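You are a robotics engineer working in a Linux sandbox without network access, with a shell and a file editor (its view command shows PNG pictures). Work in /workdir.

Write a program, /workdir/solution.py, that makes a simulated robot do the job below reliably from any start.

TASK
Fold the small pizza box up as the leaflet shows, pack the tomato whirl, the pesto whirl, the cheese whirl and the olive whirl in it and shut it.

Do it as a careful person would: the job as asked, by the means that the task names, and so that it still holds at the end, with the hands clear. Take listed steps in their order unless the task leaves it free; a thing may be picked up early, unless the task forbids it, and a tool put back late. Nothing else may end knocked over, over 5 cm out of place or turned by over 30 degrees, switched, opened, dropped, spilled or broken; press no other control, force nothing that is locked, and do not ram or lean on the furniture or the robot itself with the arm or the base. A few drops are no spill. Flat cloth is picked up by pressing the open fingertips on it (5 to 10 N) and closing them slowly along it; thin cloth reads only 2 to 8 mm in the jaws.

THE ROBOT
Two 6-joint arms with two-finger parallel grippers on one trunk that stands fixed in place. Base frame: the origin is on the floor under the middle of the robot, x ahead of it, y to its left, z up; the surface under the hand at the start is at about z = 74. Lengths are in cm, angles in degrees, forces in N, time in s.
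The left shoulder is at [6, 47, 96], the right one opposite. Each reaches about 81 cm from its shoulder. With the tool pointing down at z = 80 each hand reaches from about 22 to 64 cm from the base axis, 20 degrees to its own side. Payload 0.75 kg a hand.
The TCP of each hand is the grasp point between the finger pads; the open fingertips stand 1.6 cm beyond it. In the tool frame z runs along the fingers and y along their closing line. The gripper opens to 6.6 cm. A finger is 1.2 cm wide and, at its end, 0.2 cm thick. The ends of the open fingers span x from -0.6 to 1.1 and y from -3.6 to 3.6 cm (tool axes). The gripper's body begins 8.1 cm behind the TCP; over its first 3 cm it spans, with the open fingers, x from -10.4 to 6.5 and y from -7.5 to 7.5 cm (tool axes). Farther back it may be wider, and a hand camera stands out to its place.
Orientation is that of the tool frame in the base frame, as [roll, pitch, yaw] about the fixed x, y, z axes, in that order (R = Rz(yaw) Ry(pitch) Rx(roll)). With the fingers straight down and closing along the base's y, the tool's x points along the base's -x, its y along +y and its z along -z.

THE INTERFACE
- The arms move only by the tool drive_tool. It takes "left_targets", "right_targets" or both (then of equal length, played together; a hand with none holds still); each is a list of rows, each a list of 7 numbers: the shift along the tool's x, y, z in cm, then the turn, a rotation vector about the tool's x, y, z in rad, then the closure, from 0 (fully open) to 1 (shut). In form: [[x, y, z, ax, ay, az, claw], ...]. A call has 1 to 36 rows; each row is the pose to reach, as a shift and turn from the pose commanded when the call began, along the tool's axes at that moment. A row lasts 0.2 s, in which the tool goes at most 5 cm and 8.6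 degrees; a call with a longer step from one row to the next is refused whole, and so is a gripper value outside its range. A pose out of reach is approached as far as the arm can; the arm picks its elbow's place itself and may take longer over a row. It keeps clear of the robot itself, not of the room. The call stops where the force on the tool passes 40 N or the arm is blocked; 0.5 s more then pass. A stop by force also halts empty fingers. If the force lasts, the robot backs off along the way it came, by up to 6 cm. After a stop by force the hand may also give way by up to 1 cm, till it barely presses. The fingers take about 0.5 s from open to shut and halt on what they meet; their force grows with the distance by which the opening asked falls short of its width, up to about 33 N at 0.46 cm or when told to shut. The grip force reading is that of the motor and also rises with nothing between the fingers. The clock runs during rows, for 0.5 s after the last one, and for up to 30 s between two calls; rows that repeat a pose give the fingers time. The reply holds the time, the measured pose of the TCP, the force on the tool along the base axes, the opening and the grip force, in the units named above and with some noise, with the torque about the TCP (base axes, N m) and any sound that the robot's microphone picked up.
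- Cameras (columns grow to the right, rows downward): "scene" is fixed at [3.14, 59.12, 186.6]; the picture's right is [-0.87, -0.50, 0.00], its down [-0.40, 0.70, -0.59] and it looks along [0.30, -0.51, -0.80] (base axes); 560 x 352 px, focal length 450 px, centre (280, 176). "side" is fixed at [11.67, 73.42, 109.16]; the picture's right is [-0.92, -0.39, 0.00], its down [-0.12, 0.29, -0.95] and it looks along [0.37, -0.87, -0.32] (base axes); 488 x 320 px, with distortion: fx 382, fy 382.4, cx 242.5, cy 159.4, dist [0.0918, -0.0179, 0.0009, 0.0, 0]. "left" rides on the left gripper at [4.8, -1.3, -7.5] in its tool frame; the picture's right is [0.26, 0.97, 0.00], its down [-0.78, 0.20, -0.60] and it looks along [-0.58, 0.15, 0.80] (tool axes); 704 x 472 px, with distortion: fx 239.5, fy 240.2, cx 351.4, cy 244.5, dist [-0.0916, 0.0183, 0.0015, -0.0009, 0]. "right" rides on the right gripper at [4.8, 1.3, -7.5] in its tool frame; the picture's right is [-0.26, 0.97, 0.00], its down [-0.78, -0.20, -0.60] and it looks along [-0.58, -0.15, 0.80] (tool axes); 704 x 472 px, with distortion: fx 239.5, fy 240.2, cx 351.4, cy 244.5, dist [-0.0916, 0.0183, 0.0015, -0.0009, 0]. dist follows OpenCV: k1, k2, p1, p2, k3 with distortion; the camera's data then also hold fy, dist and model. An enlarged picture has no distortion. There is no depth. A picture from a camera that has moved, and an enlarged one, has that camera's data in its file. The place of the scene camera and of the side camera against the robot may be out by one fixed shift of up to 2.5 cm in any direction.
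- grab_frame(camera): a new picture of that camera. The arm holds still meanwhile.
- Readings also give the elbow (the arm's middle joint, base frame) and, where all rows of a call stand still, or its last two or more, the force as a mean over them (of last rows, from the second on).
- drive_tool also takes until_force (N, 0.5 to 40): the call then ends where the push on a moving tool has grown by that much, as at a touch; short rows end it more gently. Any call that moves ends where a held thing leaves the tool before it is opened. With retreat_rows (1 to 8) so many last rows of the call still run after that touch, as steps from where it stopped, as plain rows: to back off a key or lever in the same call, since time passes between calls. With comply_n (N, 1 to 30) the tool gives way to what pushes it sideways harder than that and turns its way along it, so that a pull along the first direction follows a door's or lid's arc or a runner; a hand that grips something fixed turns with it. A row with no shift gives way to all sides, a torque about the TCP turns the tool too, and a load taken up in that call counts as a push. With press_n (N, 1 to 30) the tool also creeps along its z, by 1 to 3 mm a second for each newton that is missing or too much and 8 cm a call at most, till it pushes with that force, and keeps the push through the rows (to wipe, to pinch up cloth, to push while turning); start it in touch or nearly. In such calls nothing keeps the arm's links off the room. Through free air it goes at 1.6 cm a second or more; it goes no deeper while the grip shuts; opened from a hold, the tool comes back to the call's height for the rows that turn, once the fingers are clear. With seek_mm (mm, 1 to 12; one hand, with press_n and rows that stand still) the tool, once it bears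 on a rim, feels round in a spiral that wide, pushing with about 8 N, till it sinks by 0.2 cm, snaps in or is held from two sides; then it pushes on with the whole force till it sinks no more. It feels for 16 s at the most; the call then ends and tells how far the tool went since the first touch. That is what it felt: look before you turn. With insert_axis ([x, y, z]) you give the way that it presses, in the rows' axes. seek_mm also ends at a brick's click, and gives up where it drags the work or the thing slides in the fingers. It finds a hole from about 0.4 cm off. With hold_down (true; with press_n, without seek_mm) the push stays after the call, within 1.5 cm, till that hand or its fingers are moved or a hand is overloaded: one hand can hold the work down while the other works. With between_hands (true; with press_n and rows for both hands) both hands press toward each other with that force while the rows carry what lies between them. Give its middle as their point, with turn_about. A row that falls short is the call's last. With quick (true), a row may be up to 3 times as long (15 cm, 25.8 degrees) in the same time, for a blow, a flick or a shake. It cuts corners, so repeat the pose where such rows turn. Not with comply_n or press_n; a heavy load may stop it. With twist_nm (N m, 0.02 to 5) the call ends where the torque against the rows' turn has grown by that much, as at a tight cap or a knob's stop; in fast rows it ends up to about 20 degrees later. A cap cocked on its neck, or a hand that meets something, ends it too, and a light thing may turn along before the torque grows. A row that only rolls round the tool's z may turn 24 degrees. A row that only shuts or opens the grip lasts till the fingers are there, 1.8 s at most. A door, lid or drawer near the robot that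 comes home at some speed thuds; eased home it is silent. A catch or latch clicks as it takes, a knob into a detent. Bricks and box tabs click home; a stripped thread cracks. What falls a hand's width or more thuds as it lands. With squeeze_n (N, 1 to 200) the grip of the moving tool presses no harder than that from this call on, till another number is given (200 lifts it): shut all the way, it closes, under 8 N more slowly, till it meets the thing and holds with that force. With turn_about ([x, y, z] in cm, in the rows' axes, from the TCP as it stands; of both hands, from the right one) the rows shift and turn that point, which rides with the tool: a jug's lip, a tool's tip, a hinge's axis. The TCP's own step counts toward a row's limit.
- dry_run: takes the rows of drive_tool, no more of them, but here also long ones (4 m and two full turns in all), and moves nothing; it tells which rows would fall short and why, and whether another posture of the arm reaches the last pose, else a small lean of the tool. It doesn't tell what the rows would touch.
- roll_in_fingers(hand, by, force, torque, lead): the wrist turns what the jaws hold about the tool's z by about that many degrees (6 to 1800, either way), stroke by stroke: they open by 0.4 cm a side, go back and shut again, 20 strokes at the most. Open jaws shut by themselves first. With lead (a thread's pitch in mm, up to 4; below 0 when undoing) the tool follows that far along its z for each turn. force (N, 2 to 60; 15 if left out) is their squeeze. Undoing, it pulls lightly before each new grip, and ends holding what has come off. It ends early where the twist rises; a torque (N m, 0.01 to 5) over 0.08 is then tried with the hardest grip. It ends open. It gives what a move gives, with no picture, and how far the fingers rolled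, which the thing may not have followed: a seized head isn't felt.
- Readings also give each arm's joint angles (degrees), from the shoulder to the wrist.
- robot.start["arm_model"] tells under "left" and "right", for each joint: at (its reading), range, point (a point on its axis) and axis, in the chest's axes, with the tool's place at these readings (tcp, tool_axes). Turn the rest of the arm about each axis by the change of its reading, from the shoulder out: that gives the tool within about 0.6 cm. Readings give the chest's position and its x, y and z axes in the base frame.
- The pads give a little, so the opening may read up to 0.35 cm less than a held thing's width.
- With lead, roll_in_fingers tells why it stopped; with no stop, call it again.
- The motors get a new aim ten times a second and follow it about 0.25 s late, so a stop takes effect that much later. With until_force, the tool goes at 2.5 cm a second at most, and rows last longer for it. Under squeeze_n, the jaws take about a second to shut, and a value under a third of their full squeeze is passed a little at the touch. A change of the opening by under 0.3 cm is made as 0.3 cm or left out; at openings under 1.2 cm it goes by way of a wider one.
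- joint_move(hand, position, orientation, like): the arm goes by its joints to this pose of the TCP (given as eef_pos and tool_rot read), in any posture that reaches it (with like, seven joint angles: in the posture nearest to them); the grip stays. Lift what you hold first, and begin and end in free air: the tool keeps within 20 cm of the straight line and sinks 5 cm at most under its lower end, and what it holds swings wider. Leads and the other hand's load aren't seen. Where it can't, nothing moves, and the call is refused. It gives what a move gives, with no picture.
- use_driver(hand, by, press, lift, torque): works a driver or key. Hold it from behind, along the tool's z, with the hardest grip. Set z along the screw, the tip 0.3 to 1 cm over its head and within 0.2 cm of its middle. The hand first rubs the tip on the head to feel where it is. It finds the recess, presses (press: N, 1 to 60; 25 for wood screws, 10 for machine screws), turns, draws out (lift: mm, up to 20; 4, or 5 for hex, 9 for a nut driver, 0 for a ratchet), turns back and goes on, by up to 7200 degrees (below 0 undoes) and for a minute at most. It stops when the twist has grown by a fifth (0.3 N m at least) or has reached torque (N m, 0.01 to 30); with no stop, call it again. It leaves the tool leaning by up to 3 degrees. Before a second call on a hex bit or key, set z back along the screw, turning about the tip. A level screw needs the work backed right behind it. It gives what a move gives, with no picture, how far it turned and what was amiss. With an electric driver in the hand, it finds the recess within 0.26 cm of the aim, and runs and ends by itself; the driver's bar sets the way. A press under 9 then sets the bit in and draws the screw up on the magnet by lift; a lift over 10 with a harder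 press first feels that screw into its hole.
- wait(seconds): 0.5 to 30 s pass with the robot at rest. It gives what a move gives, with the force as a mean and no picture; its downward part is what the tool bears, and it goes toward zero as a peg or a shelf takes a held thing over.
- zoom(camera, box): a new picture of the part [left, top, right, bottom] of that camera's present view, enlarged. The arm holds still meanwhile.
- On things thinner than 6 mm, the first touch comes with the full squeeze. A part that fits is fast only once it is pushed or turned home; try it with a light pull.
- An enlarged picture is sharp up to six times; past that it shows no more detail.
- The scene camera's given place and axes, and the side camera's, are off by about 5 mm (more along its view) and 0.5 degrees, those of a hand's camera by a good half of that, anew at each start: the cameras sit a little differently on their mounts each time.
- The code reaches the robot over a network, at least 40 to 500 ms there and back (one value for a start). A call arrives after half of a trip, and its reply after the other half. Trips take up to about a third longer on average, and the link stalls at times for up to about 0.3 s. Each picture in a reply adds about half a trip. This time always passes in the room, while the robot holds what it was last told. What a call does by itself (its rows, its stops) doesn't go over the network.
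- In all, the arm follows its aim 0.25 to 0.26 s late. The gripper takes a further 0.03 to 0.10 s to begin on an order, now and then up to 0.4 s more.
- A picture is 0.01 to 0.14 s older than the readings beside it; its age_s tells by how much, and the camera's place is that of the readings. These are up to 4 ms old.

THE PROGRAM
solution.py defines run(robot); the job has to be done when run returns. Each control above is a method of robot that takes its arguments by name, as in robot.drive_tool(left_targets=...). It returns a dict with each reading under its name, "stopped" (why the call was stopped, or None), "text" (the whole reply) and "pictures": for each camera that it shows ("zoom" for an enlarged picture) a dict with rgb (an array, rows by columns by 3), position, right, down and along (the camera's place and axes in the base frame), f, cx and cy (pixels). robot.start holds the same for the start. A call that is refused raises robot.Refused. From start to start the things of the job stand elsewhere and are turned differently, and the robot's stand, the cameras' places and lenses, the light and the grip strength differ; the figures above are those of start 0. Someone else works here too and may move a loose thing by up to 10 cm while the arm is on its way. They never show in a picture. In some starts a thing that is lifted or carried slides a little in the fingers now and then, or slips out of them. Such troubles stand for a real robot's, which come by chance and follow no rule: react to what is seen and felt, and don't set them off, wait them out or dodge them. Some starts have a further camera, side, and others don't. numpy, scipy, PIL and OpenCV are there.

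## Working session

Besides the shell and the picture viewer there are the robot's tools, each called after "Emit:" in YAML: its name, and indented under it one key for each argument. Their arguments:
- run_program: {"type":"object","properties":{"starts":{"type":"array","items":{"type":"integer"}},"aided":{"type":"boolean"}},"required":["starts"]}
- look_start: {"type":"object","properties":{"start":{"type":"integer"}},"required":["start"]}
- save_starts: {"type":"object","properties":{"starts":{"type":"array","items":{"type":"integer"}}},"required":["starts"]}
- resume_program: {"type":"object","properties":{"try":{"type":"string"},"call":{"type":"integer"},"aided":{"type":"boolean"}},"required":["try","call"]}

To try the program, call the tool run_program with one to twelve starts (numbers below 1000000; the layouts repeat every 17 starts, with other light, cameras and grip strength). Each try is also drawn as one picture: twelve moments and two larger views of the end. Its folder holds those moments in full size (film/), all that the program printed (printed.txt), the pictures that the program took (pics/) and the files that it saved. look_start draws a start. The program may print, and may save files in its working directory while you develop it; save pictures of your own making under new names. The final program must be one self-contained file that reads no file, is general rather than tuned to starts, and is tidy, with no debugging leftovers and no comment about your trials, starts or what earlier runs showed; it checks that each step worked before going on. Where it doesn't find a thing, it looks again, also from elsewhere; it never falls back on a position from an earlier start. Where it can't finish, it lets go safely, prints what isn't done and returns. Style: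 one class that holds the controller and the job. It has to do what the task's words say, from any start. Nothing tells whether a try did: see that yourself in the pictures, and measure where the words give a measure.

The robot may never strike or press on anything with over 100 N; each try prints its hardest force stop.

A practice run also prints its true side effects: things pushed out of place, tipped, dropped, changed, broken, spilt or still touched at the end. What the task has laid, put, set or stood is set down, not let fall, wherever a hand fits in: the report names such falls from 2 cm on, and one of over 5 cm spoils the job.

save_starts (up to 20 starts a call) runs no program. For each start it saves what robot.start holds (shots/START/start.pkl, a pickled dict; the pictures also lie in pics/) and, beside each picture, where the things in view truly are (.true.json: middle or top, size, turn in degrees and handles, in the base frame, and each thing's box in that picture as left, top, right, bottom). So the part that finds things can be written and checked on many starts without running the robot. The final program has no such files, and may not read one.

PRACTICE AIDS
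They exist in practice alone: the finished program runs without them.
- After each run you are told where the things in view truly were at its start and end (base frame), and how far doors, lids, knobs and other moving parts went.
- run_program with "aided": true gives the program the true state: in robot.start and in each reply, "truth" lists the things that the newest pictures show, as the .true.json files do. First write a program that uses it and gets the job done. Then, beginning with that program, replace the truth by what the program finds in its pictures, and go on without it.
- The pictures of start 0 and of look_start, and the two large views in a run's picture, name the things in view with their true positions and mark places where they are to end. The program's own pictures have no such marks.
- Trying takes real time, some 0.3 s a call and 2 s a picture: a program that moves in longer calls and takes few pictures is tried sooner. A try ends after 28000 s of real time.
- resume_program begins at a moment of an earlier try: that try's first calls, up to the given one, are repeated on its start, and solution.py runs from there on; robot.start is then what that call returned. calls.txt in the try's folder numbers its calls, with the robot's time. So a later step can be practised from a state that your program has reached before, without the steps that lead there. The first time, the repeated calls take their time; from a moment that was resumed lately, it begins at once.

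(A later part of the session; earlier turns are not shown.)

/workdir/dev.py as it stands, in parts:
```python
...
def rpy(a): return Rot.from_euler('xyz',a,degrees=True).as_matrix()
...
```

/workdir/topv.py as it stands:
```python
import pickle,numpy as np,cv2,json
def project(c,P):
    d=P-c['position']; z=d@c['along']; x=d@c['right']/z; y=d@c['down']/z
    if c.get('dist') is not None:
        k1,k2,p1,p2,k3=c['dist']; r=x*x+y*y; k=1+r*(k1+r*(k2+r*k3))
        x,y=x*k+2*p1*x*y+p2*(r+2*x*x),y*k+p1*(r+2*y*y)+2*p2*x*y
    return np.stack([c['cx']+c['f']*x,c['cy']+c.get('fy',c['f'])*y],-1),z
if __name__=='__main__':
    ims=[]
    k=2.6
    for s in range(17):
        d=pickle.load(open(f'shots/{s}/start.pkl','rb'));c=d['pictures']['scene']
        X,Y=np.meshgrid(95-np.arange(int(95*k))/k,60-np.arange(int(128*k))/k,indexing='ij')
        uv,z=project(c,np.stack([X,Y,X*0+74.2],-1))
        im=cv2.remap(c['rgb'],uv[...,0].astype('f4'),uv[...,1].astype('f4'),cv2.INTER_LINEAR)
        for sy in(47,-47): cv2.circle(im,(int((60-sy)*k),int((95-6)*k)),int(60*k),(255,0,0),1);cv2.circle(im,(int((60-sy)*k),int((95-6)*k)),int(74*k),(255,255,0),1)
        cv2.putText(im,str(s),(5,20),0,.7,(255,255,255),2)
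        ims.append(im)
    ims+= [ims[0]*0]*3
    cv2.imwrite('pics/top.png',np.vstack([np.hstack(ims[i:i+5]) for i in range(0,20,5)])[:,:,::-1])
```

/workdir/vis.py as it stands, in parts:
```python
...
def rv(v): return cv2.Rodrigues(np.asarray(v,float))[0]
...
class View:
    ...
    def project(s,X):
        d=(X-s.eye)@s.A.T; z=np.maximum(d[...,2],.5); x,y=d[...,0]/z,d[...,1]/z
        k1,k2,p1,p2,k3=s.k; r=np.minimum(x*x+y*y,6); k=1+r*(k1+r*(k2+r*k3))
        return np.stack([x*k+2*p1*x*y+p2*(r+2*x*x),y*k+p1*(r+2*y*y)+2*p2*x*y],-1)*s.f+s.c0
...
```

View /workdir/pics/m.png

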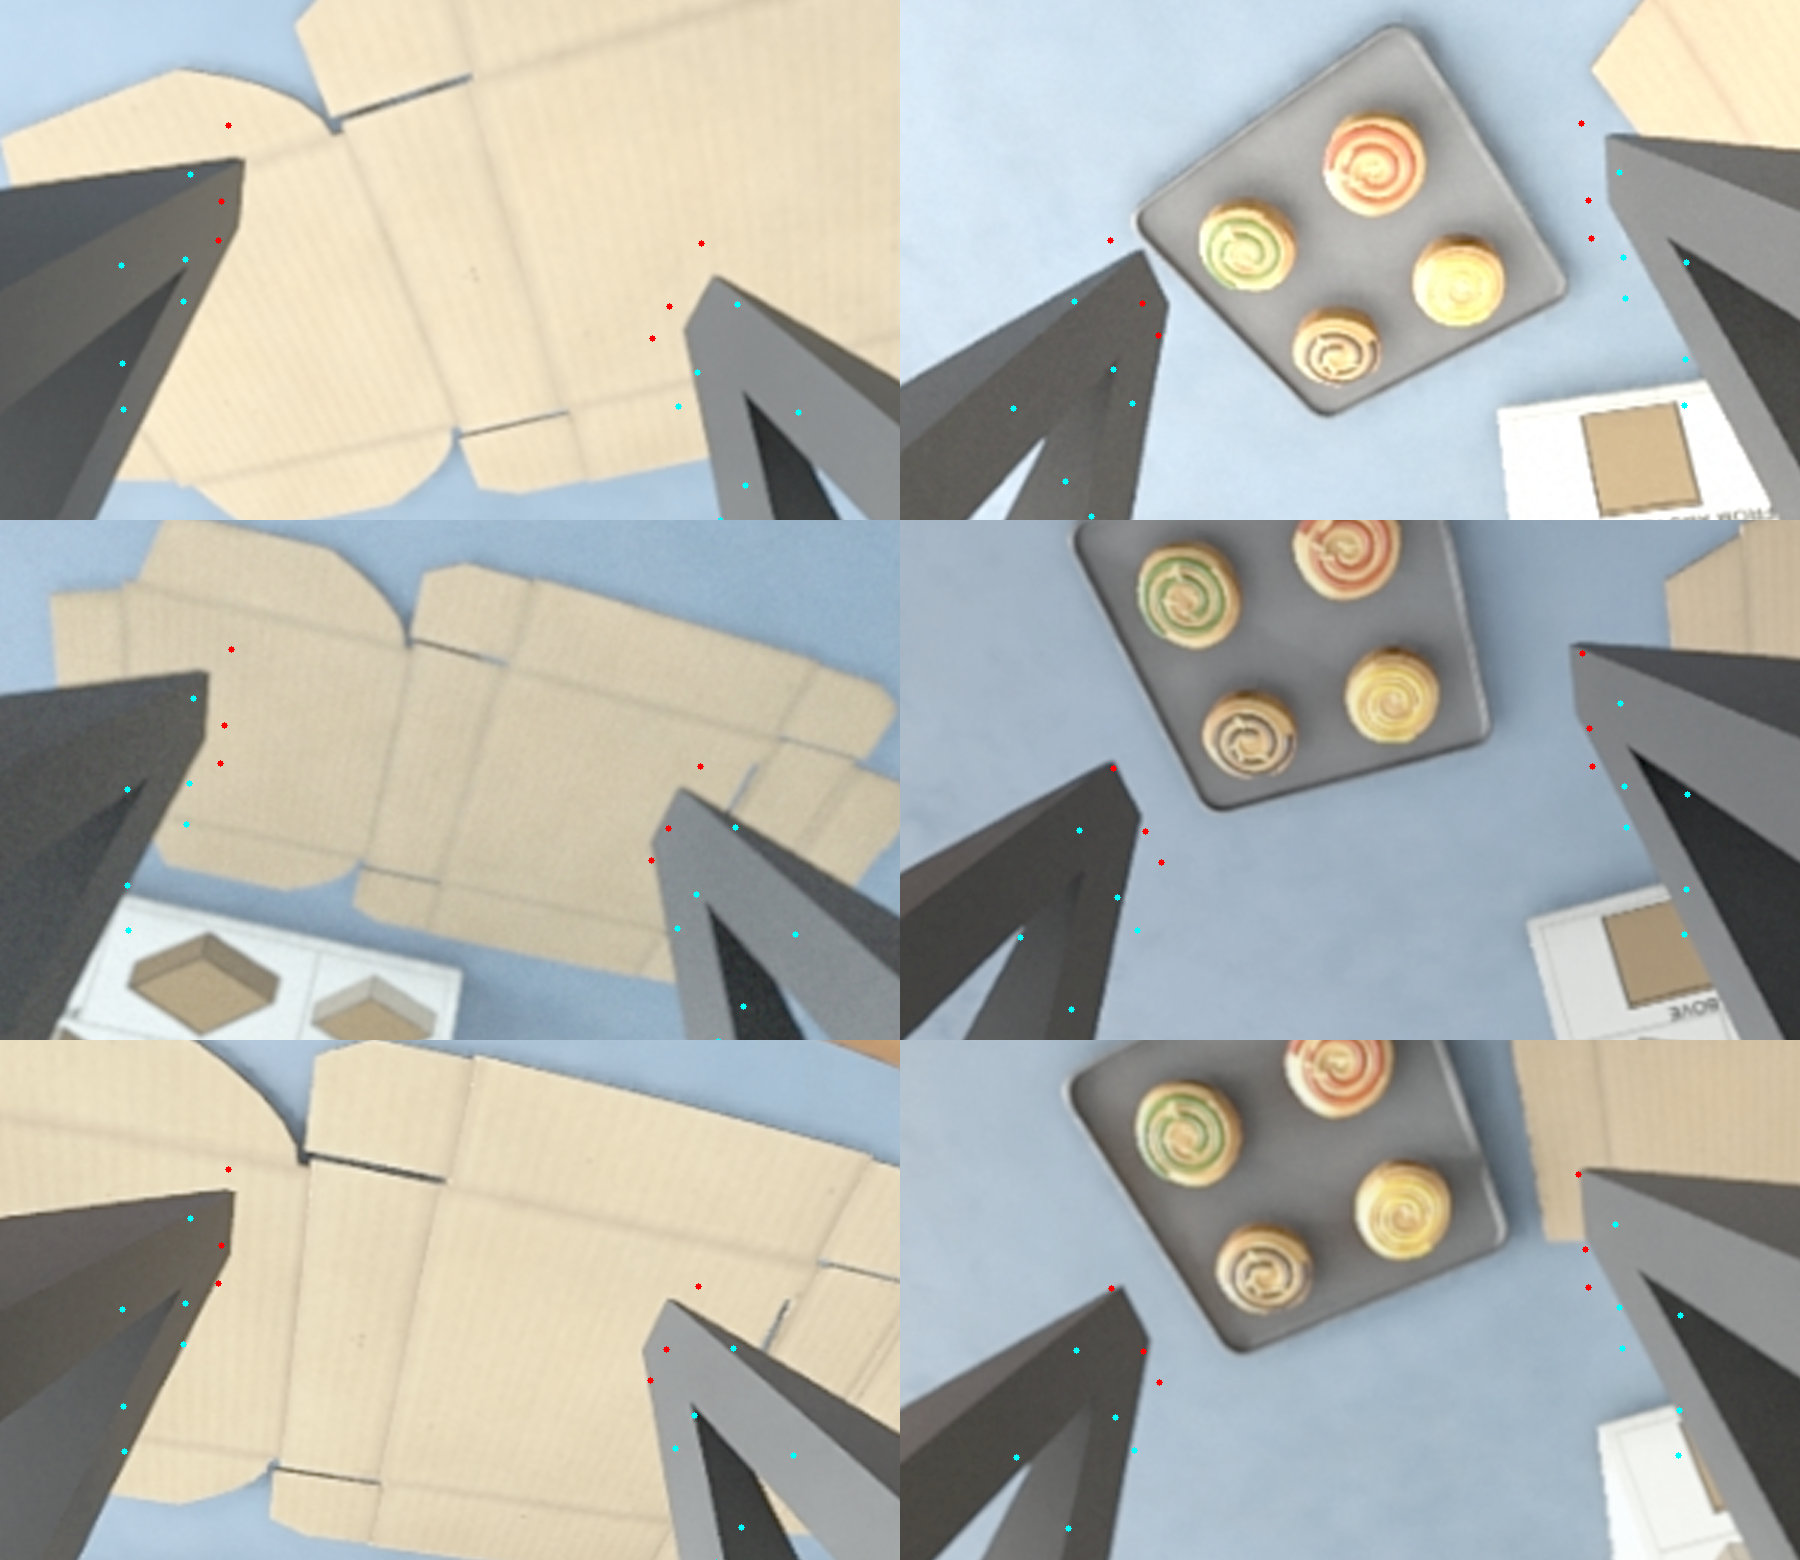

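```bash
cd /workdir; cat > t2.py <<'E'
import pickle,numpy as np,cv2
from dev import rpy
from vis import View,rv
from scipy.optimize import least_squares
np.set_printoptions(suppress=True,precision=2,linewidth=200)
D=[];nom={'left':[],'right':[]}
for s in range(17):
    d=pickle.load(open(f'shots/{s}/start.pkl','rb'))
    for h in nom:
        c=dict(d['pictures'][h]);R=rpy(d[h+'_tool_rot']);p=np.array(d[h+'_eef_pos'])
        c['position']=R.T@(c['position']-p)
        for k in('right','down','along'): c[k]=R.T@c[k]
        nom[h].append(np.r_[c['position'],c['right'],c['down'],c['along']])
        D.append((View(c),d[h+'_opening'],h))
for h in nom: print(h,np.mean(nom[h],0).round(4).tolist(),np.std(nom[h],0)[:3])
def pts(m,w):
    A=[m[0],m[1],1.6];B=[m[2],m[3],1.6];C=[m[4],m[5],-1.4];E=[m[6],m[7],-1.4];P=[];T=[]
    for k in(1,-1):
        for a,b,n in((C,A,10),(A,B,4),(B,E,10)):
            a,b=[(np.array(v)+[0,w/2,0])*[1,k,1] for v in(a,b)]
            for u in (np.arange(n)+1)/(n+1): P.append(a+u*(b-a));T.append((b-a)*k)
    return np.array(P),np.array(T)
def proj(V,x,P): return V.project(V.eye+(P-V.eye-x[:3])@rv(np.radians(x[3:])))
def meas(V,x,m,w,r):
    P,T=pts(m,w);uv=proj(V,x,P);t=proj(V,x,P+.01*T)-uv;t/=np.linalg.norm(t,axis=1)[:,None];n=t[:,::-1]*[1,-1]
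    d=np.arange(-r,r+.1,.25);G=(uv[:,None]+d[:,None]*n[:,None]).astype('f4')
    F=cv2.remap(np.exp(V.lum),G[...,0],G[...,1],cv2.INTER_CUBIC);g=(F[:,4:]-F[:,:-4])*SG
    k=g.argmax(1);return uv+n*d[2:-2][k][:,None],n,g.max(1)
m=np.array([.75,0,-.2,0,1.7,1.3,-1.,.1]);X=np.zeros((34,6))
SG=1
V,w,_=D[9]
a=meas(V,X[0],m,w,12)[2].mean();SG=-1;b=meas(V,X[0],m,w,12)[2].mean();SG=1 if a>b else -1;print(SG)
for r in(22,14,8,4,3):
    Z=[meas(V,x,m,w,r) for (V,w,_),x in zip(D,X)]
    def f(v):
        o=[]
        for (V,w,_),x,(uv,n,g) in zip(D,v[8:].reshape(-1,6),Z):
            o+=[((proj(V,x,pts(v[:8],w)[0])-uv)*n).sum(1)*(g>8),x/.3]
        return np.concatenate(o)
    from scipy.sparse import lil_matrix
    S=lil_matrix((34*54,8+204));S[:,:8]=1
    for i in range(34): S[i*54:i*54+54,8+6*i:14+6*i]=1
    R=least_squares(f,np.r_[m,X.ravel()],loss='soft_l1',jac_sparsity=S,max_nfev=25);m=R.x[:8];X=R.x[8:].reshape(-1,6)
    print(r,m,np.median(np.abs(R.fun)),X.mean(0),X.std(0))
print(np.abs(R.fun.reshape(34,54)[:,:48]).mean(1));print(np.median(R.fun.reshape(34,54)[:,:48],0))
print(X[[8,9,14,15]])
E
python3 t2.py
```

```text
left [4.815, -1.2776, -7.4068, 0.2561, 0.9667, -0.0001, -0.7756, 0.2054, -0.5969, -0.577, 0.1529, 0.8023] [0.03 0.02 0.02]
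right [4.833, 1.283, -7.4097, -0.2557, 0.9668, 0.0003, -0.7756, -0.205, -0.5969, -0.577, -0.1528, 0.8023] [0.05 0.04 0.02]
-1
22 [ 1.   -0.04 -0.05 -0.01  1.61  1.26 -0.76  0.19] 0.4136800631941433 [-0.03 -0.21  0.1  -0.49  0.01 -0.33] [0.29 0.13 0.33 0.45 0.08 0.51]
14 [ 1.01 -0.04 -0.05 -0.04  1.59  1.32 -0.52  0.1 ] 0.44886653228487716 [-0.01 -0.27  0.08 -0.8   0.01 -0.58] [0.25 0.26 0.37 0.88 0.08 0.37]
8 [ 0.98 -0.01 -0.03 -0.03  1.55  1.39 -1.03  0.28] 0.22553789999580287 [-0.02 -0.13  0.03 -0.14 -0.   -0.26] [0.27 0.19 0.44 0.29 0.04 0.34]
4 [ 0.99 -0.02 -0.01 -0.03  1.56  1.39 -1.04  0.24] 0.14770569180578202 [-0.02 -0.09  0.07  0.02  0.   -0.19] [0.27 0.21 0.44 0.1  0.04 0.4 ]
3 [ 0.99 -0.02 -0.01 -0.03  1.56  1.37 -1.04  0.23] 0.16125657460885065 [-0.02 -0.09  0.07  0.03  0.   -0.19] [0.27 0.21 0.44 0.08 0.05 0.41]
[0.11 0.13 0.11 0.26 0.12 0.26 0.18 0.09 0.15 0.13 0.13 0.22 0.11 0.26 0.11 0.18 0.12 0.29 0.16 0.12 0.15 0.13 0.1  0.15 0.15 0.17 0.15 0.29 0.13 0.15 0.2  0.19 0.12 0.27]
[ 0.01  0.04  0.02 -0.01 -0.02 -0.02 -0.05 -0.04 -0.04  0.04 -0.01 -0.02 -0.   -0.04  0.    0.02  0.02  0.03  0.07  0.   -0.03  0.   -0.   -0.   -0.04 -0.04  0.01  0.02  0.01  0.01  0.   -0.    0.03
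  0.01  0.06 -0.02  0.01 -0.21  0.02  0.    0.   -0.01 -0.01 -0.02 -0.01 -0.03 -0.01  0.15]
[[ 0.16  0.21  0.15 -0.06 -0.01 -0.06]
 [-0.2   0.11 -0.26 -0.05  0.    0.22]
 [ 0.42  0.02 -0.66 -0.01 -0.01 -0.12]
 [-0.11 -0.04 -0.2  -0.07 -0.03  0.45]]
```

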